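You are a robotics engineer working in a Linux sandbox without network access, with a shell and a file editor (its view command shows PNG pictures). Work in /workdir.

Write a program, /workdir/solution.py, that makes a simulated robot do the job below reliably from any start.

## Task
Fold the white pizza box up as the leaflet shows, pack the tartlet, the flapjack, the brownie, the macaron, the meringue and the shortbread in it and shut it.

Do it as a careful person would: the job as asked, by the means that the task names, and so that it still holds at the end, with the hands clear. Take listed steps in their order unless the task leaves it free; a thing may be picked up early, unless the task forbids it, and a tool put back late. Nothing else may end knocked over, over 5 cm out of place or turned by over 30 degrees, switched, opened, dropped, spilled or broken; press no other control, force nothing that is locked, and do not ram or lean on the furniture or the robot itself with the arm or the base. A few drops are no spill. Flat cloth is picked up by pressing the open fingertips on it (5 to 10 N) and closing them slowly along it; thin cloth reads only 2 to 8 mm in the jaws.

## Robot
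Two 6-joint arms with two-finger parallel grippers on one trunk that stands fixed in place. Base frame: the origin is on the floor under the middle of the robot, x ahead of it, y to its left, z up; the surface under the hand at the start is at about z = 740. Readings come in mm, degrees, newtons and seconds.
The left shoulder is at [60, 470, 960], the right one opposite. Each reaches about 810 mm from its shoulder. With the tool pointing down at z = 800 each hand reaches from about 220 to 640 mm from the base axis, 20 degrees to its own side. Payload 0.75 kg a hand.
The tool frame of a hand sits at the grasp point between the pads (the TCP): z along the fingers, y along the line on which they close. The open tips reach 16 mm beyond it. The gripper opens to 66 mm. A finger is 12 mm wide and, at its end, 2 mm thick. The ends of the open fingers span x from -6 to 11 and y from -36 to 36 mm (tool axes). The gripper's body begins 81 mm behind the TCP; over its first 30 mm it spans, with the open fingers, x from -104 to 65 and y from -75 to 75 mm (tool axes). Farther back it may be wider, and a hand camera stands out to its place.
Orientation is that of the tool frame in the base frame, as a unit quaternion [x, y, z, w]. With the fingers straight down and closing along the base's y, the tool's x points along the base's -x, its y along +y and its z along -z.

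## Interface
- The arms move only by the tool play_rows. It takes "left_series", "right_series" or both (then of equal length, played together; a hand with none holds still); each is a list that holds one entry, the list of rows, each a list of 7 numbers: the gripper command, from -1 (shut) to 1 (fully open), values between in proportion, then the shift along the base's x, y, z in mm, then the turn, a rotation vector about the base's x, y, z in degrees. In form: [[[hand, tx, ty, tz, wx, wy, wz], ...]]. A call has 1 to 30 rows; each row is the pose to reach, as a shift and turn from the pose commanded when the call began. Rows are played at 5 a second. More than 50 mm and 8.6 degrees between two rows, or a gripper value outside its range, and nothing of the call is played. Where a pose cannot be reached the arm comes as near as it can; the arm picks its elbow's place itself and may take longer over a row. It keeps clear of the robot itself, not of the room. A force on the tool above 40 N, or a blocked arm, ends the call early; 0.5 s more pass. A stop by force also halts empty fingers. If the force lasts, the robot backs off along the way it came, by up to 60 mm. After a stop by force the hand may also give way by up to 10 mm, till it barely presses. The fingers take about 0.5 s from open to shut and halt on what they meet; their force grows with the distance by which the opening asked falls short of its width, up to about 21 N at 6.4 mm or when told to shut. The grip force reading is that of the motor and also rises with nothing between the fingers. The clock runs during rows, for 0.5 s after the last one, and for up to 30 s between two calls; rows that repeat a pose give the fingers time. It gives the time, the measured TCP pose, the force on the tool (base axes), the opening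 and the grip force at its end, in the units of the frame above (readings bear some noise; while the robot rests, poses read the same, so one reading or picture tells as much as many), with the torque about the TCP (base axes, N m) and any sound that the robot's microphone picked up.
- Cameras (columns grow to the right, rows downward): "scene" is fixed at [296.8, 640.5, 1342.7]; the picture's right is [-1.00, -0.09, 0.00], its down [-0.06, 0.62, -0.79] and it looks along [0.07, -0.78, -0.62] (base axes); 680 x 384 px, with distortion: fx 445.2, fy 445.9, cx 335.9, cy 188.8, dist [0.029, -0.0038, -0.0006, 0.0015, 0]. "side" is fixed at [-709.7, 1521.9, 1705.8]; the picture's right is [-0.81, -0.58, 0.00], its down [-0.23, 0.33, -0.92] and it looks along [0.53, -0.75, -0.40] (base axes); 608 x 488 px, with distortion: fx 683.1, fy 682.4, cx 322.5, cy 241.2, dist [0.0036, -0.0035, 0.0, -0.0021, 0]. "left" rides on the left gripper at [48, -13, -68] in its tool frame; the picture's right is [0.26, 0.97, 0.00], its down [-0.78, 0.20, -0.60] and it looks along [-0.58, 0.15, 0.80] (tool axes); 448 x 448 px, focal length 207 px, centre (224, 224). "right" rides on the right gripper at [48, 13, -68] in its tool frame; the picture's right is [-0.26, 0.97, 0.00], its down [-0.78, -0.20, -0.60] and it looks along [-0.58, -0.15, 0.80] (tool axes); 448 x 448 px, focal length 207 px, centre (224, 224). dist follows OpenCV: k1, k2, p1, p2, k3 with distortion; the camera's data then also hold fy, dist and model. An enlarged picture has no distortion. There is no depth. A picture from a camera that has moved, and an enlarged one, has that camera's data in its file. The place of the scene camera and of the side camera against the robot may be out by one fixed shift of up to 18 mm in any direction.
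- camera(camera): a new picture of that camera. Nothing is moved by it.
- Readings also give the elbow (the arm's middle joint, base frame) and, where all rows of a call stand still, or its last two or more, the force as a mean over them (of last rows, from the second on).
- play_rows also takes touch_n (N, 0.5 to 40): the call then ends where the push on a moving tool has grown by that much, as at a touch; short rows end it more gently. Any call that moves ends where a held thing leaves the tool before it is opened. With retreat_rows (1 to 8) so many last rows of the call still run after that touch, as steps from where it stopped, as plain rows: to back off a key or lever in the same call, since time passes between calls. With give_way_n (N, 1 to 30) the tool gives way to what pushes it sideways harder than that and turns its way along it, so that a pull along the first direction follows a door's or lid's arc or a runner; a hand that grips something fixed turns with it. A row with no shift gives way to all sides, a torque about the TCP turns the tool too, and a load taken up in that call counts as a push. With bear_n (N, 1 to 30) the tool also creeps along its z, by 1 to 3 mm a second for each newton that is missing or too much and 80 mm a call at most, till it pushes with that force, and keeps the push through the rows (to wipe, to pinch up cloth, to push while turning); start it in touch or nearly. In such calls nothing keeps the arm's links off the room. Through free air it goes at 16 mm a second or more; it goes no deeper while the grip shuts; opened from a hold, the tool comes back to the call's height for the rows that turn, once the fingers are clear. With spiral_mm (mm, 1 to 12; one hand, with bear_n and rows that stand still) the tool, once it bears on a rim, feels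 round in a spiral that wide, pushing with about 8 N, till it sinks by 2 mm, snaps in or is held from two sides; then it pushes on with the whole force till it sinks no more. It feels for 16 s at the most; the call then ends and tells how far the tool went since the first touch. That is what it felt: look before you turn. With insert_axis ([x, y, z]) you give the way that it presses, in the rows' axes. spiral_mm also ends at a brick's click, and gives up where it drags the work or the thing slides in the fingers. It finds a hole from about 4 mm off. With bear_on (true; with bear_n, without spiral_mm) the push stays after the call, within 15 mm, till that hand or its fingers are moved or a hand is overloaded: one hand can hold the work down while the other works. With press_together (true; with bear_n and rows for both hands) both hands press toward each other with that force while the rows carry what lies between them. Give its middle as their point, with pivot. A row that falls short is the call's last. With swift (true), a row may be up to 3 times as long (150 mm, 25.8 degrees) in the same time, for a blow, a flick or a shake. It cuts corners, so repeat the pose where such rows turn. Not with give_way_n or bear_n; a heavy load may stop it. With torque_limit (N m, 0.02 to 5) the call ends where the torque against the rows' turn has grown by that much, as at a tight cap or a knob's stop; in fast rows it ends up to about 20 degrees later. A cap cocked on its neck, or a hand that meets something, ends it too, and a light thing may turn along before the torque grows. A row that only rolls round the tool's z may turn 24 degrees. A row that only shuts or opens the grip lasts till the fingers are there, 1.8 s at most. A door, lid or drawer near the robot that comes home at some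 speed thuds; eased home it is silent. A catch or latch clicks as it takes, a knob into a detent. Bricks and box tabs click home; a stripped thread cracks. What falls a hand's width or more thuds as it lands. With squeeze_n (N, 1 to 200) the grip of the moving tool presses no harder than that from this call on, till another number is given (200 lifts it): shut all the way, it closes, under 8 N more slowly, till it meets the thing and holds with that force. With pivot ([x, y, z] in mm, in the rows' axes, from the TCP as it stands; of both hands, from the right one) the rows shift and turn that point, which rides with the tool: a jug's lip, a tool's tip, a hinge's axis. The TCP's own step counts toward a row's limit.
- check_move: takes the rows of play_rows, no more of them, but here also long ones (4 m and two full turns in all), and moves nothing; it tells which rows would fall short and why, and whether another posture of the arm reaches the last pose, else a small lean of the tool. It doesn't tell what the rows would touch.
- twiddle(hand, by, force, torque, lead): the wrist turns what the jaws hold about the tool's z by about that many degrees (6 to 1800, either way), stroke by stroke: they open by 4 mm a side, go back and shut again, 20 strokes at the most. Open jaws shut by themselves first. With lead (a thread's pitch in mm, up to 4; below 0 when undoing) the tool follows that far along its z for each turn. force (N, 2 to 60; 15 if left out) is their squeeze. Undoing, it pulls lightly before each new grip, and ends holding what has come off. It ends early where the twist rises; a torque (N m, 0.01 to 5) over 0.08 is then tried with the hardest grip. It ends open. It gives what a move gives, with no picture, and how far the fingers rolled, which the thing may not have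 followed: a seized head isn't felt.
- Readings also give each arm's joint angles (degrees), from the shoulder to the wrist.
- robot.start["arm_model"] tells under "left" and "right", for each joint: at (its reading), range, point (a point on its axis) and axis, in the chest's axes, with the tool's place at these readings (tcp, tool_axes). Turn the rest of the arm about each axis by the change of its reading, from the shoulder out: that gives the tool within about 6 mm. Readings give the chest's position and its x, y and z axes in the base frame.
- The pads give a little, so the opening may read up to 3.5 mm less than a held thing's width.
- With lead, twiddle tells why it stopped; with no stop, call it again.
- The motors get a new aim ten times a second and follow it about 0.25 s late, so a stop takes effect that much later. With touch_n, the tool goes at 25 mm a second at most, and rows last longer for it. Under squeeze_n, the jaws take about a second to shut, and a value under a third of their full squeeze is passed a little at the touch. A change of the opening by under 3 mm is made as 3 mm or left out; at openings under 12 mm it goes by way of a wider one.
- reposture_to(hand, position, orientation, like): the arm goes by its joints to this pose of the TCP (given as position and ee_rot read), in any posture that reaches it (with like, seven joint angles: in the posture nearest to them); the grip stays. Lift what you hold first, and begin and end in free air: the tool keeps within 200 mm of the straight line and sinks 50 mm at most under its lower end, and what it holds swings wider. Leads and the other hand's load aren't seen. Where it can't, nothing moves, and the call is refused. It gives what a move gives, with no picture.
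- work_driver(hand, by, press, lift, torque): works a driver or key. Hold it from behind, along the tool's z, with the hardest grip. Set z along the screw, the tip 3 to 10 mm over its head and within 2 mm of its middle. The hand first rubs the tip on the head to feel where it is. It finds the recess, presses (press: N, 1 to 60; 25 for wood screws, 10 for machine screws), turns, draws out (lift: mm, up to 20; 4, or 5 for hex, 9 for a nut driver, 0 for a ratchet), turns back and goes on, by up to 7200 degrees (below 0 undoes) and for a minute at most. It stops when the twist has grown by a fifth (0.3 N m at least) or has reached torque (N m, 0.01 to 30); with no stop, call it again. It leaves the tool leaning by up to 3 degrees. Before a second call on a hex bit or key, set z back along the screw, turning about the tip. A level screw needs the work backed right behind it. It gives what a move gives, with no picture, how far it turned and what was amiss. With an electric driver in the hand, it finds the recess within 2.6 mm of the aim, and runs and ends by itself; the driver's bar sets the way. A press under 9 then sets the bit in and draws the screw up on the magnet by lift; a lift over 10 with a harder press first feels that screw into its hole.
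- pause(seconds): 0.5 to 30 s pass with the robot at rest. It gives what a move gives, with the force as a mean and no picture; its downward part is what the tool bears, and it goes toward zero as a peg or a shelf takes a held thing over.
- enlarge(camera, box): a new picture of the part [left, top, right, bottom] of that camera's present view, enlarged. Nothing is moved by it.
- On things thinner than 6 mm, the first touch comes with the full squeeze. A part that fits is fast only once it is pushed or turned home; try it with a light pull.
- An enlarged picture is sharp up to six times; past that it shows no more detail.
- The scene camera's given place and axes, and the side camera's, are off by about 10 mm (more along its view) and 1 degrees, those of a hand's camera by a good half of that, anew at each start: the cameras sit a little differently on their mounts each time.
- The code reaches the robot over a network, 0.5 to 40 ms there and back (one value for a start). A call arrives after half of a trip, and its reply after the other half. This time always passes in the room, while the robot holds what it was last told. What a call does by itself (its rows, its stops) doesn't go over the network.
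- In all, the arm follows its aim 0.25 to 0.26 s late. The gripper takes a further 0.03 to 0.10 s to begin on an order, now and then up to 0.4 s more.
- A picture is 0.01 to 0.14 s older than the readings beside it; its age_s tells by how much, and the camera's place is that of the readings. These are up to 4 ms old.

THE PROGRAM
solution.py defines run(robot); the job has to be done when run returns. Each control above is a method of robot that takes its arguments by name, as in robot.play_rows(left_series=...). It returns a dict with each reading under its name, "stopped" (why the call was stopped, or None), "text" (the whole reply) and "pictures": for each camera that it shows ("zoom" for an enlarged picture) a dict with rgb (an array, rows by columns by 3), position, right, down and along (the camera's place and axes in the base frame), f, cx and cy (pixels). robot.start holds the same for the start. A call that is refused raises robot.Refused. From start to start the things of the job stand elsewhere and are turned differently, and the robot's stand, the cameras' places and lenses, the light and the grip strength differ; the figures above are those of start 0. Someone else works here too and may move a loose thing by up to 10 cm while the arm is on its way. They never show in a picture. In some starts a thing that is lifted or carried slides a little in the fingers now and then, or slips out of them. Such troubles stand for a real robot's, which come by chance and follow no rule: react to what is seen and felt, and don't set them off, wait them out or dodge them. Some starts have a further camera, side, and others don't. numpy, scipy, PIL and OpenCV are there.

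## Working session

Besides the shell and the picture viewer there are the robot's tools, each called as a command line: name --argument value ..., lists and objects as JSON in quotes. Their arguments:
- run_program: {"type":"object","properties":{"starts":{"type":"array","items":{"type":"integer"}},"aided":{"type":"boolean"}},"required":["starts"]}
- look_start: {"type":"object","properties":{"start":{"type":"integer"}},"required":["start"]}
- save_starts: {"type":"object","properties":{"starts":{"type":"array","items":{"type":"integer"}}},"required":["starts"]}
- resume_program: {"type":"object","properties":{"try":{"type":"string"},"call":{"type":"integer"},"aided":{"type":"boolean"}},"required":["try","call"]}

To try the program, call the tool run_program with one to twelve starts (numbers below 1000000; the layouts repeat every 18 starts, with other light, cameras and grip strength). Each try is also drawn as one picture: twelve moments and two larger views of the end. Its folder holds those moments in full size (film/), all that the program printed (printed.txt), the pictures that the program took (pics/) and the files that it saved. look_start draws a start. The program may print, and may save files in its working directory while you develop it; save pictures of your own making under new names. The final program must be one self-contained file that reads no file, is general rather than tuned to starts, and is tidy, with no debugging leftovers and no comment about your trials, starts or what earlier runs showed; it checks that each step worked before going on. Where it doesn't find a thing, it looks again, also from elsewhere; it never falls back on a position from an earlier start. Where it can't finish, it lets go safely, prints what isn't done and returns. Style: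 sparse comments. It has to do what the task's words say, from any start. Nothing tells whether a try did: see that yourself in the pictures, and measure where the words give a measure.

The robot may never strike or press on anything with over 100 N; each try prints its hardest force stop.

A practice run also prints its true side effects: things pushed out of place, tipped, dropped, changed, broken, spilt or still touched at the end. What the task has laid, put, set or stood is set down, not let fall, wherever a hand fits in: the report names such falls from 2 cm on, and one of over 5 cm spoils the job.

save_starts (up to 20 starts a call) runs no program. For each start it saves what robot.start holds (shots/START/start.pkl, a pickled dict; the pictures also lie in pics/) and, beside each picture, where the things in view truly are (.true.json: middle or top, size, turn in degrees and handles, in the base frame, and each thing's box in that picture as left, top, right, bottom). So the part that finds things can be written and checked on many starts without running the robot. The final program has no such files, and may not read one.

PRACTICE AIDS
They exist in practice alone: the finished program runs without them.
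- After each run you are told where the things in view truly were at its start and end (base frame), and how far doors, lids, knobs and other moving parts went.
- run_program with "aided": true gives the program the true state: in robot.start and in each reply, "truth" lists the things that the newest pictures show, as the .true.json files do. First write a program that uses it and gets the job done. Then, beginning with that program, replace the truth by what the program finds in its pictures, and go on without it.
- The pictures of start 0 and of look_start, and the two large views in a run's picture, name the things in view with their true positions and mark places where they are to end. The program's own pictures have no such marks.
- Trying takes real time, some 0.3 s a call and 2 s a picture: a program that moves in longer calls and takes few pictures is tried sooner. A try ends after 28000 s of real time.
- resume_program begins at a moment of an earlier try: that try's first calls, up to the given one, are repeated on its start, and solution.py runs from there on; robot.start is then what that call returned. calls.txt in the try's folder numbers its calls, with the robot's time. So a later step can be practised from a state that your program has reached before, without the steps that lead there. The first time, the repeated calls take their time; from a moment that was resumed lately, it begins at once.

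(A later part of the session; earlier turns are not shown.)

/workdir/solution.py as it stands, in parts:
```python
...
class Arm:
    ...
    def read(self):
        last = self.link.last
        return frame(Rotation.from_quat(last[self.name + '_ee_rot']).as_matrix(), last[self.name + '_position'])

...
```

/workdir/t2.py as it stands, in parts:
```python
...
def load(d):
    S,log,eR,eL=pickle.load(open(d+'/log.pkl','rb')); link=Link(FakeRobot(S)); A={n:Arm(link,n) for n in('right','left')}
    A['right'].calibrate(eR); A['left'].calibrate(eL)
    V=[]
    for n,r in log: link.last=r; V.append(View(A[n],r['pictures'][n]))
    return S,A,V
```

```bash
cd /workdir; cat src/prim1.py | sed -n 1,400p
```

```text
class Stopped(Exception): pass
def cs(a): return np.array([np.cos(np.radians(a)),np.sin(np.radians(a))])
def polar(th,r,off=1.4): return np.array([0,1.4])+r*cs(th)+off*cs(th-90)
class Flap:
    def __init__(s,A,name,H,deg,L,sgn=1,lean=0):
        s.A=A; s.name=name; s.F=tf(rv([0,0,deg]),[*H,0]); s.L=L; s.sgn=sgn; s.lean=lean; s.dz=0; s.dpsi=0
    def P(s,x,psi,w,z=2.8):
        lam=s.lean*np.clip(psi/25,0,1); R=s.F[:3,:3]@rv([0,-psi-s.dpsi,0])@rv([lam,0,0])@down(-90*s.sgn)
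        return tipT(app(s.F,[x,0,z+s.dz+2.2*max(0,cs(psi)[1])+5.1*abs(cs(lam)[1])*cs(psi)[0]]),R,-s.sgn*w/2)
    def tip(s,side):
        return app(np.linalg.inv(BOX@s.F)@s.A.true(),[0,side*s.sgn*s.A.width()/2,16])
    def look(s,half=60): return zoom(app(s.F,[10,0,20]),half)
    def play(s,seq,tag="",**kw):
        Ts=[];ws=[];Fs=[]; prev=s.state
        for now in seq:
            now=np.array(now,float); n=int(max(1,*np.ceil(abs(now-prev)[:3]/[8,6,8])))
            for t in np.arange(1,n+1)/n:
                x,p,w,q,N,P=prev*(1-t)+t*now; Ts.append(s.P(x,p,w)); ws.append(w-q); Fs.append(s.F[:3,:3]@[-P,0,-N])
            prev=now
        s.state=prev; s.A.play(Ts,ws,press=Fs,at=-s.sgn,tag=tag,**kw)
    def hover(s,x,psi,w,high=None):
        A=s.A
        if high: A.fly(s.P(x,psi,w,high),w=w)
        A.go(s.P(x,psi,w,8),w=w,step=15); A.settle(2,1); s.state=np.array([x,psi,w,0,0,0.])
    def touch(s,x,th,psi):
        e=polar(th,s.L)-[x,2.8]; d=e@cs(psi+90); return e@cs(psi)-.115*max(d,0),d
    def roll(s,x,th0,psi0,psis):
        from scipy.optimize import brentq
        d0=s.touch(x,th0,psi0)[1]; out=[]
        for a in psis:
            th=brentq(lambda t:s.touch(x,t,a)[1]-d0,a-20,a+90); out.append((a,s.touch(x,th,a)[0],th))
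        return out
    def st(s): print('      out',s.tip(1),'in',s.tip(-1))
    def step(s,seq,N,P=0,**kw):
        s.play([(x,a,w,q,N+s.bias,P) for x,a,w,q in seq],**kw); s.bias=float(np.clip(s.bias+.6*(N-s.A.force()[2]),-6,14))
        if W.last['stopped']: raise Stopped
    def feel(s,x=-12,high=70):
        w=min(65.5,s.L-x+6); v=-np.degrees(2.8/w); s.dz=s.dpsi=0; s.bias=3; s.rest=0
        s.hover(x,v-2,w,high)
        s.A.go(s.P(x,v-2,w,2.8+w*.035),press=10,at=s.sgn); s.h1=s.tip(1)[2]
        s.play([(x,v+2,w,0,12,0)]); s.h2=s.tip(-1)[2]
        s.dz=s.h2-2.8; s.dpsi=np.degrees((s.h1-s.dz)/w); print('   dz %.1f dpsi %.1f'%(s.dz,s.dpsi))
    def outer(s,x,w):
        return s.P(x,-np.degrees(2.8/w)-2,w,2.8+w*.035)
    def stroke(s,x,*a,**k):
        try: return s.stroke1(x,*a,**k)
        except Stopped:
            A=s.A; A.play([A.goal]*2,[66,66],squeeze_n=200); A.go(tf(None,[0,0,40])@A.goal); A.sync(); s.hover(x,-5,66); s.bias=0; return 0
    def stroke1(s,x,psis,G,N,P,drag=.6,first=False):
        A=s.A; w0=s.L-x; w=min(65.5,w0+6); v=-np.degrees(2.8/w0); up=tf(None,[0,0,6]); x0=x+w0+5-w
        A.play([up@A.goal,up@s.outer(x0,w),up@s.outer(x0,w)],[s.state[2],w,w],squeeze_n=200)
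        A.play([s.outer(x0,w)]*2+[s.outer(x-1,w0),s.outer(x-3,w0),s.outer(x-4,w0)],[w,w,w0,w0,w0],press=[s.F[:3,:3]@f for f in np.array([[0,0,-7]]*2+[[-3,0,-7]]*3)],at=s.sgn)
        s.x=x; x=s.tip(-1)[0]; s.state=np.array([x,v-2,w0,0,8,2]); a0=v-.15 if first else v+1.5
        for i in range(3):
            s.step([(x,a0,w0,0)],N-3,2); o,k=s.tip(1)[2]-s.h1,s.tip(-1)[2]-s.h2
            if not first or k<.3 and o<.25 and abs(A.force()[2]-N+3)<5: break
            a0-=np.degrees((o-k)/w0)+.1*np.sign(o-k)*(max(o,k)>.25)
        s.state[3]=100; s.step([(x,a0,w0,100)]*4,N-3,P/2,squeeze_n=G); log=['%.1f'%(A.width()-w0)]
        for seg in psis:
            w=A.width(); p=s.state[1]
            if w<.8 or first and w<w0-10: break
            x=s.tip(-1)[0]; s.state[[0,2]]=x,w; f=lambda a:max(w-(cs(p+4)[0]-cs(a+4)[0])*14,min(w,2.6))
            s.step([(x-drag*(i+1)/len(seg),a,f(a),100) for i,a in enumerate(seg)],N if w>8 else 8,P if w>8 else 0)
            log.append('%d:%.1f/%d'%(seg[-1],A.width(),A.force()[2]))
        print('   x %.1f seat %.1f %.1f bias %.0f'%(x-s.x,o,k,s.bias),*log); s.look()
        return A.width()
    def back(s,w2=64):
        x=s.tip(-1)[0]; a=s.state[1]; w=s.A.width(); s.state=np.array([x,a,w,0,10,0]); X=s.x if w>20 else -3
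        s.play([(x,a,w+4,0,6,0),(x,a,w+6,0,5,0),(x,a*.8,max(w+6,w2-12),0,5,0),((x+X)/2,a/3,w2,0,6,0),(X,0,w2,0,6,0),(X,0,w2,0,6,-2)],squeeze_n=200)
        s.A.go(tf(None,[0,0,8])@s.A.goal); rebox()
    def fold(s,hold=30):
        s.feel(); x=-12 if s.L>44 else -15
        for i in range(6):
            w=s.stroke(x,[[-2,-1],[0,1.5,3],[5,7,9],[11,13,15],[17,19,21],[23,25]],12,21,7,first=True); s.back()
            if w>s.L-x-10: break
        for i in range(4):
            w=s.stroke(x,np.linspace(2,48,12).reshape(4,3),12,17,5,1)
            if i and w>8:
                x1=s.tip(-1)[0]; s.step([(x1,48,w/2,100),(x1,48,3,100),(x1,48,3,100),(x1,48,3,100)],10,squeeze_n=200,tag='shut'); w=s.A.width()
            if .8<w<8: break
            s.back()
        x1=s.tip(-1)[0]; s.step([(x1,50,3,100)]*2,10,squeeze_n=200,tag='pinch'); s.look()
        if hold: call('pause',seconds=hold); s.look()
        s.back(60); s.away()
    def flatten(s,rho,top=166,wait=12,high=None,N=23):
        A=s.A; xa=max(s.L*cs(rho)[0]+7-60,-s.L-12); s.bias=2
        if high: A.fly(s.P(xa,15,65,high),w=65)
        A.go(s.P(xa,15,65,s.L),w=65); A.go(s.P(xa,15,65,8),step=15); s.state=np.array([xa,15,65,0,0,0.])
        s.step([(xa,15,65,0)]*2,N); seq=[]
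        for a in np.linspace(rho,top,12):
            for r in np.arange(s.L-8,8,-1):
                d=polar(a,r)-[xa,4]; psi=np.degrees(np.arctan2(d[1],d[0]))
                if psi<38 and np.hypot(*d)>14: break
            seq.append((xa,psi,min(65,np.hypot(*d)),0))
        for k in range(0,12,3): s.step(seq[k:k+3],N,tag='over'); s.look()
        call('pause',seconds=wait); s.look(); x=s.tip(-1)[0]
        s.step([(x,*q[1:]) for q in seq[-1:1:-1]]+[(x,20,65,0)],12); A.go(s.P(x,20,65,10),hold=1); A.go(s.P(x,15,65,s.L+25),step=15)
    def away(s):
        s.A.go(tf(None,[0,0,70])@s.A.goal,step=20)
def lean(n,P,deg):
    u=np.array([60,470 if n=='left' else -470,0])-app(BOX,P); u[2]=0; u/=np.linalg.norm(u)
    return BOX[:3,:3].T@down(np.degrees(np.arctan2(-u[1],-u[0])),np.cross([0,0,1],u)*deg)
def hold(A,P,deg=25,F=22,R=None):
    R=lean(A.n,P,deg) if R is None else R; P=np.array(P,float)
    A.fly(tipT(P+[0,0,60],R),w=0); A.go(tipT(P+[0,0,10],R),step=15); A.go(tipT(P,R),press=F,hold=1,tag='hold')
def unhold(A,h=60):
    A.go(tf(None,[0,0,8])@A.goal,hold=1); A.go(tf(None,[0,0,h])@A.goal)
def roll(A,T):
    p=T[:3,3]-A.K.pt[1]; az=np.degrees(np.arctan2(p[1],p[0])); yaw=np.degrees(np.arctan2(-T[1,0]-T[0,1],T[1,1]-T[0,0]))
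    return (az-yaw+180)%360-180
def ear(A,sx,sy,wait=15,N=20):
    S=np.array([sx,sy])
    def P(a,g,w,psi,z=0):
        c=cs(g)*S; R=rv([0,0,np.degrees(np.arctan2(c[1],c[0]))])@rv([0,-psi,0])@down(-90*sgn)
        return tipT([*(a+[101.5,103.2])*S,2.8+z],R,-sgn*w/2)
    def sweep(a,gs,N,tag=''):
        ws=[np.clip(-a@cs(g)+np.sqrt((a@cs(g))**2+100),11,65) for g in gs]
        A.play([P(a,g,w,np.interp(w,[9,30],[3,7])) for g,w in zip(gs,ws)],ws,press=N,at=-sgn,tag=tag); return gs[-1],ws[-1],7
    a=np.array([-36,5.]); b=np.array([-33,-27.])
    sgn=1; sgn=1 if abs(roll(A,P(a,80,64,0)))<90 else -1
    A.fly(P(a,25,65,7,70),w=65); A.go(P(a,25,65,7,8),step=15); A.go(P(a,25,65,7),press=N,at=-sgn,hold=1,tag='')
    sweep(a,[*np.linspace(29,84,12),84],N); zoom([sx*90,sy*100,20],80)
    e=sweep(a,[*np.linspace(78,42,7),42],N/2); A.go(P(a,*e,7),hold=1); rebox()
    A.go(P(b,72,65,7,7),w=65,step=10); A.go(P(b,72,65,7),press=N,at=-sgn,hold=1,tag='')
    sweep(b,[*np.linspace(77,130,12),130],N); zoom([sx*90,sy*100,20],80)
    call('pause',seconds=wait)
    e=sweep(b,[*np.linspace(124,84,8),84],N/2)
    A.go(P(b,*e,8)); A.go(P(b,*e,70),step=20)
def drag(A,P,to,yaw,N=8):
    P=np.array([*P,2.8]); R=down(90); R=R if abs((BOX[:3,:3]@R)[0,0]+1)<1 else down(-90)
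    A.fly(tipT(P+[0,0,60],R),w=64); A.go(tipT(P+[0,0,8],R),step=15); A.go(tipT(P,R),press=N,hold=1)
    d=np.r_[to,740]-BOX[:3,3]; BOX[:]=tf(rv([0,0,yaw]),[*to,740]); A.go(tipT(P,R),press=BOX[:3,:3].T@(d/np.linalg.norm(d)*.45*N-[0,0,N]),step=12,astep=1.5,hold=1,tag='drag'); unhold(A); rebox()
def pin(A,P,lean=20,F=24,yaw=90):
    R=rv([-lean,0,0])@down(yaw); P=np.array([*P,2.8+5*cs(lean)[1]])
    print('roll',roll(A,tipT(P,R)))
    A.fly(tipT(P+[0,0,80],R),w=60); A.go(tipT(P+[0,0,8],R),step=15); A.go(tipT(P,R),press=F,hold=1,tag='pin')
class Front:
    def __init__(s,A,x=0):
        s.A=A; s.x=x; s.sgn=1; s.F=np.zeros(3); s.side=1; s.dz=0; s.lean=0
        if abs(roll(A,s.P(0,50,0,0)))>90: s.sgn=-1
    def P(s,y,z,tau,w):
        return tipT([s.x,y-106.6,z+s.dz],rv([0,0,-90])@rv([0,tau,0])@rv([s.lean,0,0])@down(-90*s.sgn),-s.side*s.sgn*w/2)
    def tip(s): return app(inbox(s.A),[0,-s.side*s.sgn*s.A.width()/2,16])+[0,106.6,-s.dz]
    def track(s,seq,gain=.7,lim=27,tag='',**kw):
        Ts=[];ws=[]
        for now in seq:
            now=np.array(now,float); n=int(max(1,*np.ceil(abs(now-s.state)/[7,7,5,10])))
            for t in np.arange(1,n+1)/n: x=s.state*(1-t)+t*now; Ts.append(s.P(*x)); ws.append(x[3])
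            s.state=now
        s.A.play(Ts,ws,press=s.F+1e-6,at=-s.side*s.sgn,**kw); t=s.tip(); e=np.array([s.x,*now[:2]])-t
        print('  ',now.astype(int),'tip',t.round().astype(int),'ff',s.F[1:].round().astype(int),'F',(BOX[:3,:3].T@s.A.force()).round().astype(int),'w',s.A.width())
        s.F[1:]+=gain*e[1:]; s.F*=min(1,lim/(np.linalg.norm(s.F)+1e-9))
        if W.last['stopped']: raise Stopped
    def look(s): zoom([0,-110,40],110)
    def at(s,*x): s.state=np.array(x,float); s.F[:]=0; s.A.go(s.P(*x),w=x[3],step=15)
    def lift(s):
        A=s.A; s.side=-1; t=(27,60); A.fly(s.P(-110,70,*t),w=60); s.at(-110,8,*t); A.settle()
        s.F[:]=0,0,-7; s.track([(-110,1,*t)]*2,0); s.dz+=s.tip()[2]-1
        for k in range(4):
            s.F[:]=0,4,-7; s.track([(-105,1,*t),(-96,1,*t),(-96,1,*t)],0)
            s.F[:]=0,8,-5; s.track([(-94,1,*t)]*2,0)
            if s.tip()[1]>-94: break
            s.F[:]=0,9,0; s.track([(y,z,*t) for y,z in ((-99,3),(-99,6),(-98.5,10),(-98,14),(-97,18),(-95,22),(-92,26),(-88,30),(-86-k,33))],0); s.look()
            call('pause',seconds=3); s.F[:]=0; s.track([(-100,20,*t),(-110,8,*t)],0); s.look()
            s.F[:]=0,0,-7; s.track([(-110,1,*t)]*2,0)
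        s.F[:]=0,6,-2; s.track([(-80,2,*t),(-66,6,*t)],0); s.look()
        s.F[:]=0,5,3; s.track([(-56,16,*t),(-46,28,*t),(-30,40,*t),(-18,44,*t)],0); s.look()
        s.F[:]=0; s.track([(-50,40,*t),(-90,40,*t)],0); s.at(-125,70,*t); s.side=1; s.look()
    def over(s):
        s.at(-115,70,30,0); s.at(-108,20,30,0)
        s.F[:]=0,3,0; s.track([(-75,35,30,0),(-55,52,30,0),(-35,64,30,0),(-15,76,30,0)],0)
        s.track([(0,80,30,0),(12,80,30,14)]); s.look()
        for p in [(24,74,30,30),(34,63,30,42),(38,50,30,48),(39,44,28,48)]:
            s.track([p],.5); s.look()
X=np.array([1.,0,0])
def lidT(a4,a5): return about([0,106.4,1.4],X,a4)@about([0,154.6,1.4],X,a5)
def flapT(a4,a5,a6): return lidT(a4,a5)@about([0,357.4,1.4],X,a6)
def ear3(A,sx,sy,rest,wait=10,N=20,top=152,lam=10):
    S=np.array([sx,sy]); t0=12*cs(rest+90)+9*cs(rest); u=-28; a=np.array([u,max(-56,t0[1]-np.sqrt(65**2-(t0[0]-u)**2))])
    def P(t,z=0):
        d=t-a; w=np.hypot(*d); c=d/w*S; R=rv([0,0,np.degrees(np.arctan2(c[1],c[0]))])@rv([0,-min(7,np.degrees(5/w)),0])@rv([-lam*sx*sy,0,0])@down(-90*sgn)
        return tipT([*(a+[101.5,103.2])*S,2.8+z+5*cs(lam)[1]],R,-sgn*w/2),min(w,66)
    def tip(th,r):
        n=cs(th); p=r*cs(th+90); c=(p-a)/np.hypot(*(p-a)); return p+n*(1.4+8*abs(c[0]*n[1]-c[1]*n[0]))
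    sgn=1; sgn=1 if abs(roll(A,P(tip(120,30))[0]))<90 else -1
    print('anchor',a)
    A.fly(P(t0,70)[0],w=65); A.go(P(t0,8)[0],step=15); A.go(P(t0)[0],press=N,at=-sgn,hold=1)
    pts=[tip(t,np.interp(t,[rest,120],[14,28])) for t in np.linspace(rest,top,14)]
    Ts,ws=zip(*map(P,pts+pts[-1:])); A.play(Ts,ws,press=N,at=-sgn,tag='ear3'); zoom([sx*90,sy*100,20],80); call('pause',seconds=wait)
    Ts,ws=zip(*map(P,pts[:3:-1]+[t0])); A.play(Ts,ws,press=N/2,at=-sgn); A.go(P(t0,8)[0]); A.go(P(t0,70)[0],step=20)
def behind(a4,a5,off=4,d=335,x=0,tilt=None):
    p=app(lidT(a4,a5),[x,d,-off]); p[2]=max(p[2],6); t=np.interp(a4+a5,[50,110,150],[46,20,10]) if tilt is None else tilt
    return tipT(p,rv([-t,0,0])@down(-90))
def raise_lid(R,L):
    Rl=rv([0,12,0])@rv([35,0,0])@down(-90)
    hold(L,(10,0,5),F=22,R=Rl)
    a6=W.ang['lid flap']
    def G(a,d=357.4+20): return tipT(app(flapT(a,0,a6),[0,d,1.4]),rv([min(a+a6-90,50),0,0])@down(180))
    R.fly(G(0,440),w=30); R.go(G(0),step=15); R.settle(); R.play([G(0)]*6,[0]*6,tag='pinch',squeeze_n=10)
    R.play([G(t) for t in np.linspace(3,56,18)],tag='lift'); call('pause',seconds=8)
    R.play([G(t) for t in np.linspace(54,36,5)],tag='back'); R.play([G(36)]*3,[60]*3,squeeze_n=200); R.go(G(36,440),step=15); hz()
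    T=behind(0,0,d=400); R.fly(tf(None,[0,0,120])@T,w=0); R.go(T,tag='low'); R.go(behind(0,0),step=15,tag='under')
    for seg in (np.linspace((5,8),(90,12),20),np.linspace((90,16),(90,30),4)):
        R.play([behind(*a) for a in seg],tag='push')
    call('pause',seconds=10)
    R.play([behind(*a) for a in np.linspace((90,30),(30,8),16)],tag='back'); view((0,50,120),230); unhold(L,90)
```

```bash
cd /workdir; for r in 052 053 057 075 077 080; do echo "=== $r"; ls -d runs/${r}_*; f=$(ls -d runs/${r}_* | head -1)/solution.py; python3 - "$f" <<'E'
import sys,re
s=open(sys.argv[1]).read()
i=s.rfind('def main')
t=s[i:]
t='\n'.join(l[:230] for l in t.split('\n') if not l.startswith('RESUME') and len(l)<2000)
print(t[:4200])
E
done
```

```text
=== 052
runs/052_start0
def main(R,L):
    drag(R,(0,0),(365,-145),-180,14); view()
    pin(R,(0,20))
    f=Front(L,15); f.lift(); f.over()

=== 053
runs/053_start0
def main(R,L):
    f=Front(L,15); f.state=np.array([39,44,28,48.]); f.F[:]=0,-2,-3; f.dz=-2
    f.sgn=1 if abs(gap(f.P(39,44,28,48),L.true())[1])<90 else -1
    for p in [(34,34,26,46),(32,28,20,42),(28,22,14,36),(24,16,8,30),(20,12,2,24),(14,10,0,18)]:
        f.track([p],.5); f.look()
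    view()

=== 057
runs/057_start0
def main(R,L):
    f=Front(L,15); f.state=np.array([14,10,0,18.]); f.F[:]=0,-2,-3; f.dz=-2
    f.sgn=1 if abs(gap(f.P(*f.state),L.true())[1])<90 else -1
    for p in [(11,10,0,12),(8,10,0,0)]:
        f.track([p,p],.3,squeeze_n=10); f.look()
    unhold(R,70)
    Rr=rv([0,12,0])@rv([-45,0,0])@down(90); P=lambda y,z:tipT([68,y-106.6,z],Rr)
    R.go(P(50,90),w=0,tag='over'); R.go(P(3,66),step=15,tag='near'); R.settle(); f.look()
    for F in (5,12,18,24,30):
        R.go(P(3,54),press=F,hold=1,tag='press'); f.look(); print(W.last['text'].split('chest axes')[1][50:])
        if W.last['stopped']: break
    R.go(P(3,66)); R.go(P(50,90)); f.look()
    f.F[:]=0
    f.track([(14,10,0,20),(22,10,0,36)],0,squeeze_n=200); f.look()
    f.at(22,90,0,36); f.look()
    view()

=== 075
runs/075_start0
def main(R,L):
    def big(): rebox(call('enlarge',camera='side',box=[290,240,410,336]))
    ear3(R,-1,1,67); view((0,200,20),250)
    f=Flap(R,'lid flap',(0,357.4),90,39.6,-1); f.flatten(W.ang['lid flap'],top=134,wait=4,high=70); view((0,200,20),250)
    raise_lid(R,L)
    print('roll',[roll(L,tipT([0,-103,52],rv([0,10,0])@rv([38,0,0])@down(y))) for y in (0,180)])

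=== 077
runs/077_start0
def main(R,L):
    L.go(tipT([10,0,110],rv([0,12,0])@rv([35,0,0])@down(-90))); L.fly(tf(down(-60),[330,170,900]),w=66)
    R.go(tf(None,[0,0,150])@R.goal); R.fly(tipT([0,30,260],down(90)),w=64); drag(R,(0,0),(385,-55),180); R.go(tipT([0,0,270],down(90))); R.fly(tf(down(60),[330,-350,1020]))
    P={'tartlet':(434,248,None,50,(58,22)),'brownie':(510,208,-123,44,(0,22)),'macaron':(471,135,None,42,(-58,22)),'meringue':(586,167,None,44,(-58,-52)),'flapjack':(395,176,-30,32,(0,-52)),'shortbread':(547,95,-32,26,(55,-52))}
    for k,(x,y,yaw,w,s) in P.items():
        p=np.array([x,y,747.]); q=app(BOX,[*s,5.8]); sh=np.array([60,470,0])
        az=lambda v:np.degrees(np.arctan2(v[1]-470,v[0]-60))
        t=max(5,max(np.degrees(np.arcsin(np.clip((np.hypot(*(v-sh)[:2])-590)/216,0,1))) for v in (p,q)))
        a=az(p) if yaw is None else az(p)+((yaw-az(p)+45)%90-45 if k=='brownie' else (yaw-az(p)+90)%180-90)
        b=az(q) if k not in('flapjack','shortbread') else -85
        G=lambda v,a,z=0,t=t:tf(rv([0,0,a])@rv([0,-t,0])@down(0),v+[0,0,z+5*cs(t)[1]])@tf(None,[0,0,-16])
        print(k,round(t),round(a),round(b)); wo=min(66,w+22)
        L.fly(G(p,a,70),w=wo); call('camera',camera='left'); L.go(G(p,a,25),step=20); L.settle(); L.go(G(p,a),step=8); L.settle(1)
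        L.play([G(p,a)]*9,[0]*9,squeeze_n=4,tag='grip'); L.go(G(p,a,70),step=15,tag='lift'); call('camera',camera='left')
        L.go(G(q,b,70),tag='over'); L.go(G(q,b,12),step=15); L.settle(); L.go(G(q,b,-1),step=4,hold=1,tag='down')
        wd=L.width()+9; L.play([G(q,b,-1)]*3,[wd]*3,squeeze_n=200,tag='open'); L.go(G(q,b,-1)@tf(None,[0,0,-30]),step=10); L.go(G(q,b,90))
    r=zoom((0,0,20),150); print([(t['name'],np.round(app(np.linalg.inv(BOX),t['centre'])),t.get('tilt')) for t in r['truth'] if t['name'] in P])

=== 080
runs/080_start0
def main(R,L):
    def big(): rebox(call('enlarge',camera='side',box=[290,240,410,336]))
    big()
    Rl=rv([0,10,0])@rv([35,0,0])@down(-90); y=-102
    L.fly(tipT([0,y,85],Rl),w=0); L.go(tipT([0,y,60],Rl),step=10); L.settle(); L.go(tipT([0,y,54],Rl),press=14,hold=1,tag='top')
    R.go(tf(None,[0,-100,0])@R.goal); R.fly(tf(None,[0,0,120])@behind(35,10,60,335),w=0); R.go(behind(35,10,60,335)); R.go(behind(35,10,4,335),step=10)
    for seg in (np.linspace((35,10,335),(88,14,335),12),np.linspace((90,16,330),(90,35,290),8),np.linspace((90,38,280),(90,62,215),10)):
        R.play([behind(a,b,4,d) for a,b,d in seg],tag='push')
    big(); a=62
    L.go(tipT([0,y,66],Rl),hold=1,tag='up'); L.go(tipT([0,-135,80],Rl))
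    def lid(t):
        nonlocal a
        for _ in range(2):
            e=t-W.ang['lid']-(W.ang['back wall']-90)
            if abs(e)<1: break
            a+=e; R.go(behind(90,a,4,215),step=8,hold=1,tag='push'); big()
    lid(74)
    def face(a5,a6,r): return tipT(app(flapT(90,a5,a6),[0,357.4+r,0])+[0,-4,0],Rl)
    L.play([face(74,a,30) for a in np.linspace(68,104,9)],tag='flap'); L.settle(); big()
    for t,r in ((78,28),(81,20)):
        L.go(face(t,103,r),tag='flap'); lid(t); big()
    L.go(tipT([0,-135,80],Rl),step=8); big()
    if W.ang['lid flap']<83: return
    for t,F in ((4,2),(8,4),(10,8)):
        R.go(behind(90,a+t,4,215),press=[0,0,-F],step=8,hold=1,tag='press'); big()
    call('pause',seconds=10); big()
    R.go(behind(90,75,8,215),step=3); big(); R.go(behind(90,90,110,215)); big(); call('pause',seconds=20); big(); view((0,0,30),150)
```

```bash
cd /workdir; for d in runs/084_* runs/085_* runs/086_*; do echo $d $(tail -1 $d/calls.txt | cut -c1-80) ; stat -c '%y %n' $d/solution.py $d/printed.txt | cut -c12-19,36-; ls $d/pics/*.png | wc -l; ls -l --time-style=full-iso $d/pics/*.png | awk '{print $7}' | sort | sed -n '1p;$p'; done; tail -c 2500 runs/086_start0/printed.txt
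```

```text
runs/084_start0 43 42.2 s play_rows
10:25:28 runs/084_start0/solution.py
10:27:02 runs/084_start0/printed.txt
23
00:00:00.000000000
00:00:00.000000000
runs/084_start10 43 43.2 s play_rows
10:25:31 runs/084_start10/solution.py
10:27:07 runs/084_start10/printed.txt
23
00:00:00.000000000
00:00:00.000000000
runs/084_start14 43 40.3 s play_rows
10:26:15 runs/084_start14/solution.py
10:27:36 runs/084_start14/printed.txt
23
00:00:00.000000000
00:00:00.000000000
runs/084_start16 43 40.2 s play_rows
10:25:29 runs/084_start16/solution.py
10:27:02 runs/084_start16/printed.txt
23
00:00:00.000000000
00:00:00.000000000
runs/084_start2 43 41.0 s play_rows
10:25:29 runs/084_start2/solution.py
10:27:02 runs/084_start2/printed.txt
23
00:00:00.000000000
00:00:00.000000000
runs/084_start4 43 41.3 s play_rows
10:26:13 runs/084_start4/solution.py
10:27:39 runs/084_start4/printed.txt
23
00:00:00.000000000
00:00:00.000000000
runs/084_start5 43 42.2 s play_rows
10:26:12 runs/084_start5/solution.py
10:27:40 runs/084_start5/printed.txt
23
00:00:00.000000000
00:00:00.000000000
runs/084_start7 43 41.3 s play_rows
10:26:14 runs/084_start7/solution.py
10:27:39 runs/084_start7/printed.txt
23
00:00:00.000000000
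00:00:00.000000000
runs/085_start10 19 18.5 s play_rows
10:31:57 runs/085_start10/solution.py
10:32:36 runs/085_start10/printed.txt
9
00:00:00.000000000
00:00:00.000000000
runs/085_start13 62 64.9 s play_rows
10:32:39 runs/085_start13/solution.py
10:34:42 runs/085_start13/printed.txt
23
00:00:00.000000000
00:00:00.000000000
runs/085_start14 62 63.7 s play_rows
10:31:53 runs/085_start14/solution.py
10:34:02 runs/085_start14/printed.txt
23
00:00:00.000000000
00:00:00.000000000
runs/085_start2 62 63.5 s play_rows
10:31:55 runs/085_start2/solution.py
10:34:05 runs/085_start2/printed.txt
23
00:00:00.000000000
00:00:00.000000000
runs/085_start4 62 64.7 s play_rows
10:32:41 runs/085_start4/solution.py
10:34:43 runs/085_start4/printed.txt
23
00:00:00.000000000
00:00:00.000000000
runs/085_start8 62 65.8 s play_rows
10:31:57 runs/085_start8/solution.py
10:34:10 runs/085_start8/printed.txt
23
00:00:00.000000000
00:00:00.000000000
runs/086_start0 381 519.5 s camera
10:55:00 runs/086_start0/solution.py
11:08:26 runs/086_start0/printed.txt
48
00:00:00.000000000
00:00:00.000000000
runs/086_start13 455 649.2 s pause
10:55:00 runs/086_start13/solution.py
11:11:27 runs/086_start13/printed.txt
58
00:00:00.000000000
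00:00:00.000000000
runs/086_start4 578 774.7 s camera
10:55:00 runs/086_start4/solution.py
11:14:06 runs/086_start4/printed.txt
87
00:00:00.000000000
00:00:00.000000000
4 262s see r [ 421 -215  180] d [ 2.5  1.3 -0.2] ag 0.96/148 nwa 85.1~3.0(84.4) fwa 1.0~1.6(0.6)
#226 279s   bite far wall tilt 25 w 0.0 x -28.7 extra 5
#231 286s see r [ 425 -209  179] d [ 4.   5.8 -0.8] ag 0.98/158 nwa 85.1~3.0(84.3) fwa 9.3~1.8(8.4)
#240 299s   bite far wall tilt 38 w 44.5 x -23.1 extra 7
#245 305s see r [ 410 -205  177] d [-15.2   3.6  -1.9] ag 0.97/172 nwa 85.1~3.0(84.0) fwa 19.6~1.7(19.4)
#254 317s   bite far wall tilt 38 w 41.0 x -16.7 extra 9
#259 323s see r [ 396 -204  176] d [-13.7   1.2  -1.6] ag 0.95/117 nwa 85.1~3.0(83.9) fwa 30.3~1.4(29.4)
#268 336s   bite far wall tilt 38 w 2.2 x -13.7 extra 5
#273 343s see r [ 393 -202  175] d [-3.2  2.  -0.4] ag 0.96/97 nwa 85.2~3.0(83.7) fwa 69.1~0.9(69.1)
#284 362s   overbend far wall top 150 150
#287 365s see r [ 391 -202  175] d [-2.2  0.1 -0.1] ag 0.96/96 nwa 85.2~3.0(83.7) fwa 82.0~0.8(82.3)
#298 384s   overbend far wall top 160 160
#301 387s see r [ 392 -203  175] d [ 1.1 -0.8  0.1] ag 0.66/88 nwa 85.2~3.0(83.7) fwa 97.3~0.5(87.0)
#301 387s == fold the ears in
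#304 390s see r [ 391 -202  175] d [-1.4  0.2  0.2] ag 0.74/161 nwa 82.0~0.6(83.7) fwa 97.3~1.0(87.0)
#315 409s see r [ 391 -206  175] d [ 0.4 -3.3 -0.1] ag 0.72/179 nwa 81.5~0.4(84.8) fwa 97.4~1.0(86.9) nfea 38.0~14.0(39.2)
#326 427s see r [ 389 -208  176] d [-1.8 -2.   0.3] ag 0.77/180 fwa 97.4~1.0(86.9) nfea 70.0~14.0(68.6)
#337 445s see r [ 389 -211  176] d [-0.7 -3.1  0. ] ag 0.74/166 fwa 97.3~1.0(86.8) nfea 90.0~14.0(84.3)
#348 464s see r [ 389 -214  176] d [ 0.3 -3.1  0.2] ag 0.68/183 fwa 97.3~1.0(86.8) nfea 102.6~11.1(88.8)
#359 482s see r [ 390 -217  176] d [ 1.3 -3.   0.2] ag 0.74/165 fwa 97.3~1.0(86.8) nfea 90.0~14.0(89.9)
#370 501s see r [ 391 -220  176] d [ 0.5 -2.9  0.1] ag 0.74/170 fwa 97.3~1.0(86.8) nfea 100.0~14.0(89.9)
#381 520s see r [ 391 -223  177] d [ 0.3 -3.3  0.3] ag 0.70/177 fwa 97.3~1.0(86.7) nfea 102.5~14.0(89.9)
#381 520s EXC Traceback (most recent call last):
  File "solution.py", line 1492, in run
    say('==', STEPS[D.step][0]); STEPS[D.step][1](D.bench)
                                 ~~~~~~~~~~~~~~~~^^^^^^^^^
  File "solution.py", line 1402, in fold_ears
    Ear(bench, name).fold([need for later in EARS[k:] for need in Ear(bench, later).needs])
    ~~~~~~~~~~~~~~~~~~~~~^^^^^^^^^^^^^^^^^^^^^^^^^^^^^^^^^^^^^^^^^^^^^^^^^^^^^^^^^^^^^^^^^^
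  File "solution.py", line 1379, in fold
    raise Failed(f'the {self.name} would not stay folded')
<run_path>.Failed: the near front ear would not stay folded
```

```bash
cd /workdir; for r in 054 055 056; do echo "=== $r"; d=$(ls -d runs/${r}_* | head -1); python3 - "$d/solution.py" <<'E'
import sys,re
s=open(sys.argv[1]).read()
i=s.rfind('def main')
t=s[i:]
t='\n'.join(l[:200] for l in t.split('\n') if not l.startswith('RESUME') and len(l)<2000)
print(t[:1200])
E
tail -c 1500 $d/printed.txt | cut -c1-170; done; echo; echo === 057; cut -c1-190 runs/057_start0/printed.txt | tail -42
```

```text
=== 054
def main(R,L):
    f=Front(L,15); f.state=np.array([14,10,0,18.]); f.F[:]=0,-3,-3; f.dz=-2
    f.sgn=1 if abs(gap(f.P(*f.state),L.true())[1])<90 else -1
    for p in [(12,10,0,14),(10,10,0,11),(9,10,0,6),(9,10,0,0)]:
        f.track([p,p],.3); f.look(); print(W.last['text'][-300:] if 0 else '')
    call('pause',seconds=3); f.look()
    f.F[:]=0
    f.track([(14,10,0,20),(22,10,0,36)],0); f.look()
    f.at(22,90,0,36); f.look()
    view()

   [12 10  0 14] tip [14 11  7] ff [-3 -3] F [1 1 1] w 15.0
    {'front wall': 89.6, 'inner wall': 106.5, 'wall top': 68.7, 'right side': 88.1, 'left side': 88.1}

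   [10 10  0 11] tip [14  9  7] ff [-3 -2] F [-1  4  0] w 11.8
    {'front wall': 89.8, 'inner wall': 108.9, 'wall top': 68.9}

   [ 9 10  0  6] tip [15  7  7] ff [-3 -1] F [ 4 -5  2] w 8.6
    {'front wall': 90.0, 'inner wall': 110.5, 'wall top': 69.6}

   [ 9 10  0  0] tip [15  8  7] ff [-2 -1] F [ 2 -2  9] w 8.6
    {'front wall': 90.2}

    {'front wall': 90.4, 'inner wall': 110.7, 'wall top': 69.3}
   [22 10  0 36] tip [16 23 10] ff [0 0] F [-3  8 -2] w 36.8
    {'front wall': 88.2, 'inner wall': 99.7, 'wall top': 59.5}
    {'inner wall': 64.6, 'wall top': 39.6, 'front wall': 50.1, 'right front ear': 85.7, 'left side': 84.4}
    {}
    box [ 366.6 -144.4] -177.5 5
=== 055
def main(R,L):
    f=Front(L,15); f.state=np.array([14,10,0,18.]); f.F[:]=0,-2,0; f.dz=-2
    f.sgn=1 if abs(gap(f.P(*f.state),L.true())[1])<90 else -1
    for p in [(14,28,0,18),(10,28,0,11),(7,28,0,0)]:
        f.track([p,p],.3); f.look()
    for z,F in ((26,10),(22,15),(16,20),(10,22)):
        f.F[:]=0,0,-F; f.track([(6,z,0,0)]*2,0); f.look(); print([l for l in W.last['text'].split('\n') if ':' not in l or 'sound' in l])
    view()

   [14 28  0 18] tip [15 15 28] ff [-2  0] F [-2  5 -4] w 17.0
    {'wall top': 60.0, 'inner wall': 100.8, 'front wall': 88.5}
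   [10 28  0 11] tip [15 11 28] ff [-2  0] F [-4  8  0] w 12.5
    {'wall top': 61.1, 'inner wall': 109.1, 'front wall': 89.4}
   [ 7 28  0  0] tip [15  8 28] ff [-3  0] F [ 5 -8  4] w 8.6
    {'wall top': 63.0, 'inner wall': 116.6, 'front wall': 90.4, 'right side': 88.1, 'left side': 88.1}
   [ 6 26  0  0] tip [15  8 28] ff [  0 -10] F [-1  1 13] w 8.6
    {}
[]
   [ 6 22  0  0] tip [15  8 24] ff [  0 -15] F [ 2 -5 18] w 8.3
    {}
[]
   [ 6 16  0  0] tip [14  8 21] ff [  0 -20] F [ 1 -2 24] w 8.3
    {}
[]
   [ 6 10  0  0] tip [14  8 12] ff [  0 -22] F [ 2 -5 23] w 8.3
    {'inner wall': 115.7, 'front wall': 90.3, 'wall top': 64.1}
[]
    {}
    box [ 366.6 -144.4] -177.5 5
=== 056
def main(R,L):
    f=Front(L,15); f.state=np.array([39,44,28,48.]); f.F[:]=0,-2,-3; f.dz=-2
    f.sgn=1 if abs(gap(f.P(39,44,28,48),L.true())[1])<90 else -1
    f.F[:]=0,0,-3
    for p in [(30,42,20,44),(20,49,12,36),(14,52,5,26)]:
        f.track([p],0); f.look()
    for p,F in [((14,49,5,26),(0,-12)),((14,46,5,26),(-2,-20)),((13,43,5,24),(-5,-25)),((12,40,5,20),(-8,-25)),((12,36,5,18),(-8,-22))]:
        f.F[1:]=F; f.track([p,p],0); f.look()
    f.F[:]=0,-3,-4
    for p in [(24,16,5,30),(18,12,2,22),(13,10,0,16),(9,10,0,6),(9,10,0,0)]:
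        f.track([p],.3); f.look()
    view()

ear': 87.6}
   [14 52  5 26] tip [16 16 51] ff [ 0 -3] F [ 2 -4  4] w 26.9
    {'inner wall': 51.4, 'front wall': 76.5, 'right front ear': 88.0, 'left front ear': 88.0, 'right side': 86.5, 'left side': 86.4}
   [14 49  5 26] tip [16 16 49] ff [  0 -12] F [-1  2 11] w 26.9
    {'wall top': 59.2, 'inner wall': 54.3, 'right side': 86.8, 'left side': 86.7}
   [14 46  5 26] tip [16 16 49] ff [ -2 -20] F [ 0  0 23] w 26.9
    {}
   [13 43  5 24] tip [16 16 49] ff [ -5 -25] F [-1  4 34] w 26.9
    {'inner wall': 54.6}
   [12 40  5 20] tip [16 14 48] ff [ -8 -25] F [ 5 -4 30] w 25.0
    {'wall top': 56.2, 'inner wall': 59.5, 'front wall': 76.6}
   [12 36  5 18] tip [16 12 48] ff [ -8 -22] F [ 9 -9 32] w 21.4
    {'wall top': 55.6, 'inner wall': 62.8, 'front wall': 77.8, 'right front ear': 88.4, 'left front ear': 88.4, 'right side': 87.6, 'left side': 87.6}
   [24 16  5 30] tip [14 21 12] ff [-3 -4] F [ 2 -2  4] w 29.8
    {'front wall': 88.1, 'inner wall': 94.5, 'wall top': 66.1, 'right side': 90.0, 'left side': 89.4}
   [18 12  2 22] tip [14 17 10] ff [-2 -3] F [ 2 -3  3] w 22.4
    {'front wall': 88.8, 'inner wall': 100.6}
   [13 10  0 16] tip [14 13  9] ff [-2 -2] F [ 3 -3  3] w 17.3
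    {'front wall': 89.4, 'inner wall': 106.1}
   [ 9 10  0  6] tip [14  8  8] ff [-2 -2] F [ 4 -7  4] w 8.6
    {'front wall': 90.2, 'inner wall': 113.4, 'wall top': 66.5}
   [ 9 10  0  0] tip [14  8  8] ff [-2 -2] F [  7 -12   6] w 8.6
    {'front wall': 90.4}
    {}
    box [ 366.6 -144.4] -177.5 5

=== 057
   [11 10  0 12] tip [14 11  7] ff [-2 -3] F [0 2 3] w 12.5
    {'front wall': 89.6, 'inner wall': 106.9, 'wall top': 68.9, 'right side': 88.1, 'left side': 88.1}
   [ 8 10  0  0] tip [14  8  7] ff [-2 -2] F [ 5 -9  5] w 9.0
    {'front wall': 90.0, 'inner wall': 110.5, 'wall top': 69.5, 'right side': 88.3, 'left side': 88.3}
#359 r over [ 69 -58  89] e [ 0.7 -1.5 -0.5] 0.6 F [0 0 1] w 0.0 16.3 
#360 r near [ 61 -93  62] e [-7.4 10.6 -4.1] 2.0 F [2 9 0] w 0.0 16.6 
    {'inner wall': 110.7, 'wall top': 69.3}
#364 r press [ 65 -99  49] e [-3.3  4.8 -5. ] 1.2 F [1 9 6] w 0.0 16.8 
    {}
0.0, 1.0]]
stops so far: 1, the hardest at 40 N
#366 r press [ 65 -99  48] e [-3.3  4.6 -5.6] 1.2 F [ 3 11 14] w 0.0 16.7 
    {'inner wall': 110.5, 'wall top': 69.6}
3, -0.0001, 1.0]]
stops so far: 1, the hardest at 40 N
#368 r press [ 65 -99  48] e [-3.4  4.5 -6. ] 1.3 F [ 2 12 20] w 0.0 16.6 
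    {'inner wall': 109.7, 'wall top': 70.4}
3, -0.0001, 1.0]]
stops so far: 1, the hardest at 40 N
#370 r press [ 64 -99  47] e [-3.5  4.5 -6.5] 1.4 F [ 3 12 24] w 0.0 16.0 
    {'front wall': 89.7, 'inner wall': 104.6, 'wall top': 75.7, 'right side': 88.6, 'left side': 88.6, 'back wall': -1.2} ('tilt', 1)
3, -0.0001, 1.0]]
stops so far: 1, the hardest at 40 N
#372 r press [ 64 -99  47] e [-3.7  4.6 -7.2] 1.5 F [ 4 15 29] w 0.0 16.2  heard: click, click
    {'inner wall': 99.6, 'wall top': 80.9, 'right side': 88.8, 'left side': 88.8, 'back wall': -0.8} ('tilt', 1)
4, -0.0001, 1.0]]
heard: click, click
stops so far: 1, the hardest at 40 N
    {'inner wall': 99.4, 'wall top': 81.1, 'back wall': -0.0}
   [22 10  0 36] tip [14 20  8] ff [0 0] F [-4  7 -1] w 35.8
    {'wall top': 79.7}
    {}
    {}
    box [ 371.  -142.6] -177.9 5
```

```bash
cd /workdir; cut -c1-170 runs/052_start0/printed.txt | tail -50; cut -c1-170 runs/053_start0/printed.txt | tail -16; python3 - <<'E'
import pickle
s,l,c=pickle.load(open('runs/086_start0/log.pkl','rb'))
print(c[-1][2].keys())
E
```

```text
#298 r drag [ 2 -1  3] e [ 1.8 -0.6  0.5] 0.3 F [-1  5 11] w 63.0 0.7 
    {}
    box [ 366.4 -144.6] -177.5 5
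    {}
    box [ 366.4 -144.6] -177.5 5
roll 131.80788186237976
#305 r pin [ 3 23  3] e [ 2.8  3.4 -1.1] 0.5 F [ 3  4 28] w 58.2 0.0 
   [-110    1   27   60] tip [  17 -112   -1] ff [ 0 -7] F [ 0 -3 10] w 59.8
   [-96   1  27  60] tip [ 14 -99   1] ff [ 4 -7] F [  4 -11   9] w 60.8
   [-94   1  27  60] tip [ 14 -99   1] ff [ 8 -5] F [  5 -18  10] w 62.1
   [-86  33  27  60] tip [ 14 -86  37] ff [9 0] F [  2 -13   2] w 61.8
    {'inner wall': 18.1, 'wall top': 25.2, 'front wall': 1.7}
   [-110    8   27   60] tip [  14 -110   10] ff [0 0] F [0 1 2] w 60.2
    {'inner wall': 5.1, 'wall top': 13.2, 'front wall': 0.9}
   [-110    1   27   60] tip [  16 -112    1] ff [ 0 -7] F [ 4 -7 14] w 60.2
   [-96   1  27  60] tip [ 14 -97   1] ff [ 4 -7] F [ 2 -5  5] w 60.2
   [-94   1  27  60] tip [ 20 -86   2] ff [ 8 -5] F [ 0 -3  0] w 60.2
   [-66   6  27  60] tip [ 17 -61   8] ff [ 6 -2] F [ 3 -6  1] w 60.5
    {'wall top': 24.9, 'inner wall': 11.6, 'front wall': 9.2}
   [-18  44  27  60] tip [ 14 -12  50] ff [5 3] F [ 2 -7 -1] w 60.8
    {'inner wall': 6.7, 'wall top': 16.6, 'front wall': 75.1, 'right front ear': 86.1, 'right side': 79.8, 'left front ear': 84.9}
   [-90  40  27  60] tip [ 16 -90  39] ff [0 0] F [-2  4 -2] w 60.2
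    {'wall top': 15.0, 'left side': 75.1, 'front wall': 34.5}
   [-15  76  30   0] tip [ 15 -13  73] ff [3 0] F [ 3 -4  0] w 0.0
   [12 80 30 14] tip [15 14 81] ff [3 0] F [ 2 -5  1] w 13.8
    {'inner wall': 9.4, 'wall top': 21.1, 'front wall': 88.7, 'right front ear': 90.6, 'right side': 78.5, 'left front ear': 92.1}
   [24 74 30 30] tip [15 28 77] ff [ 1 -1] F [ 2 -4  2] w 30.4
    {'inner wall': 14.1, 'wall top': 29.9, 'front wall': 91.8, 'right front ear': 97.7, 'left front ear': 98.8}
   [34 63 30 42] tip [15 38 68] ff [ 0 -2] F [ 2 -2  7] w 42.2
    {'inner wall': 18.4, 'wall top': 43.4, 'front wall': 93.0, 'right front ear': 104.5, 'left front ear': 104.2, 'left side': 78.2}
   [38 50 30 48] tip [15 42 58] ff [-3 -5] F [ 2 -4 13] w 47.0
    {'wall top': 51.4, 'inner wall': 27.4, 'front wall': 92.4, 'right front ear': 105.4, 'left front ear': 105.6, 'right side': 81.4, 'left side': 81.3}
   [39 44 28 48] tip [15 33 34] ff [-4 -9] F [ 2 -1  5] w 46.4
    {'wall top': 63.8, 'front wall': 86.5, 'inner wall': 62.8, 'right front ear': 89.2, 'left front ear': 89.2, 'right side': 86.0, 'left side': 86.0}
   [34 34 26 46] tip [15 34 33] ff [-2 -3] F [ 2 -2  6] w 47.4
    {'wall top': 64.6, 'front wall': 86.5, 'inner wall': 61.8, 'right front ear': 89.2, 'left front ear': 89.2, 'right side': 86.1, 'left side': 86.1}
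   [32 28 20 42] tip [14 33 29] ff [-2 -3] F [ 2 -2  6] w 42.2
    {'wall top': 64.9, 'front wall': 86.9, 'inner wall': 67.9, 'right side': 86.4, 'left side': 86.3}
   [28 22 14 36] tip [14 30 23] ff [-2 -3] F [ 2 -1  6] w 36.8
    {'inner wall': 78.0, 'front wall': 87.5, 'wall top': 65.1, 'right side': 86.7, 'left side': 86.7}
   [24 16  8 30] tip [14 24 16] ff [-3 -4] F [ 2 -1  4] w 30.7
    {'front wall': 88.2, 'inner wall': 89.6, 'wall top': 65.6, 'right side': 87.1, 'left side': 87.1}
   [20 12  2 24] tip [14 19 10] ff [-3 -3] F [ 2 -2  4] w 24.3
    {'inner wall': 97.3, 'front wall': 88.7, 'wall top': 66.9, 'right side': 87.5, 'left side': 87.5}
   [14 10  0 18] tip [14 14  8] ff [-3 -3] F [ 2 -1  3] w 19.2
    {'front wall': 89.2, 'inner wall': 103.1, 'wall top': 68.1, 'right side': 87.8, 'left side': 87.8}
    {}
    box [ 366.6 -144.4] -177.5 5
dict_keys(['stopped', 'time', 'left_position', 'left_ee_rot', 'left_ft_force', 'left_mean force', 'left_torque', 'left_width', 'left_finger_force', 'left_joint angles', 'left_elbow', 'right_position', 'right_ee_rot', 'right_ft_force', 'right_mean force', 'right_torque', 'right_width', 'right_finger_force', 'right_joint angles', 'right_elbow', 'chest position', 'chest axes'])
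```

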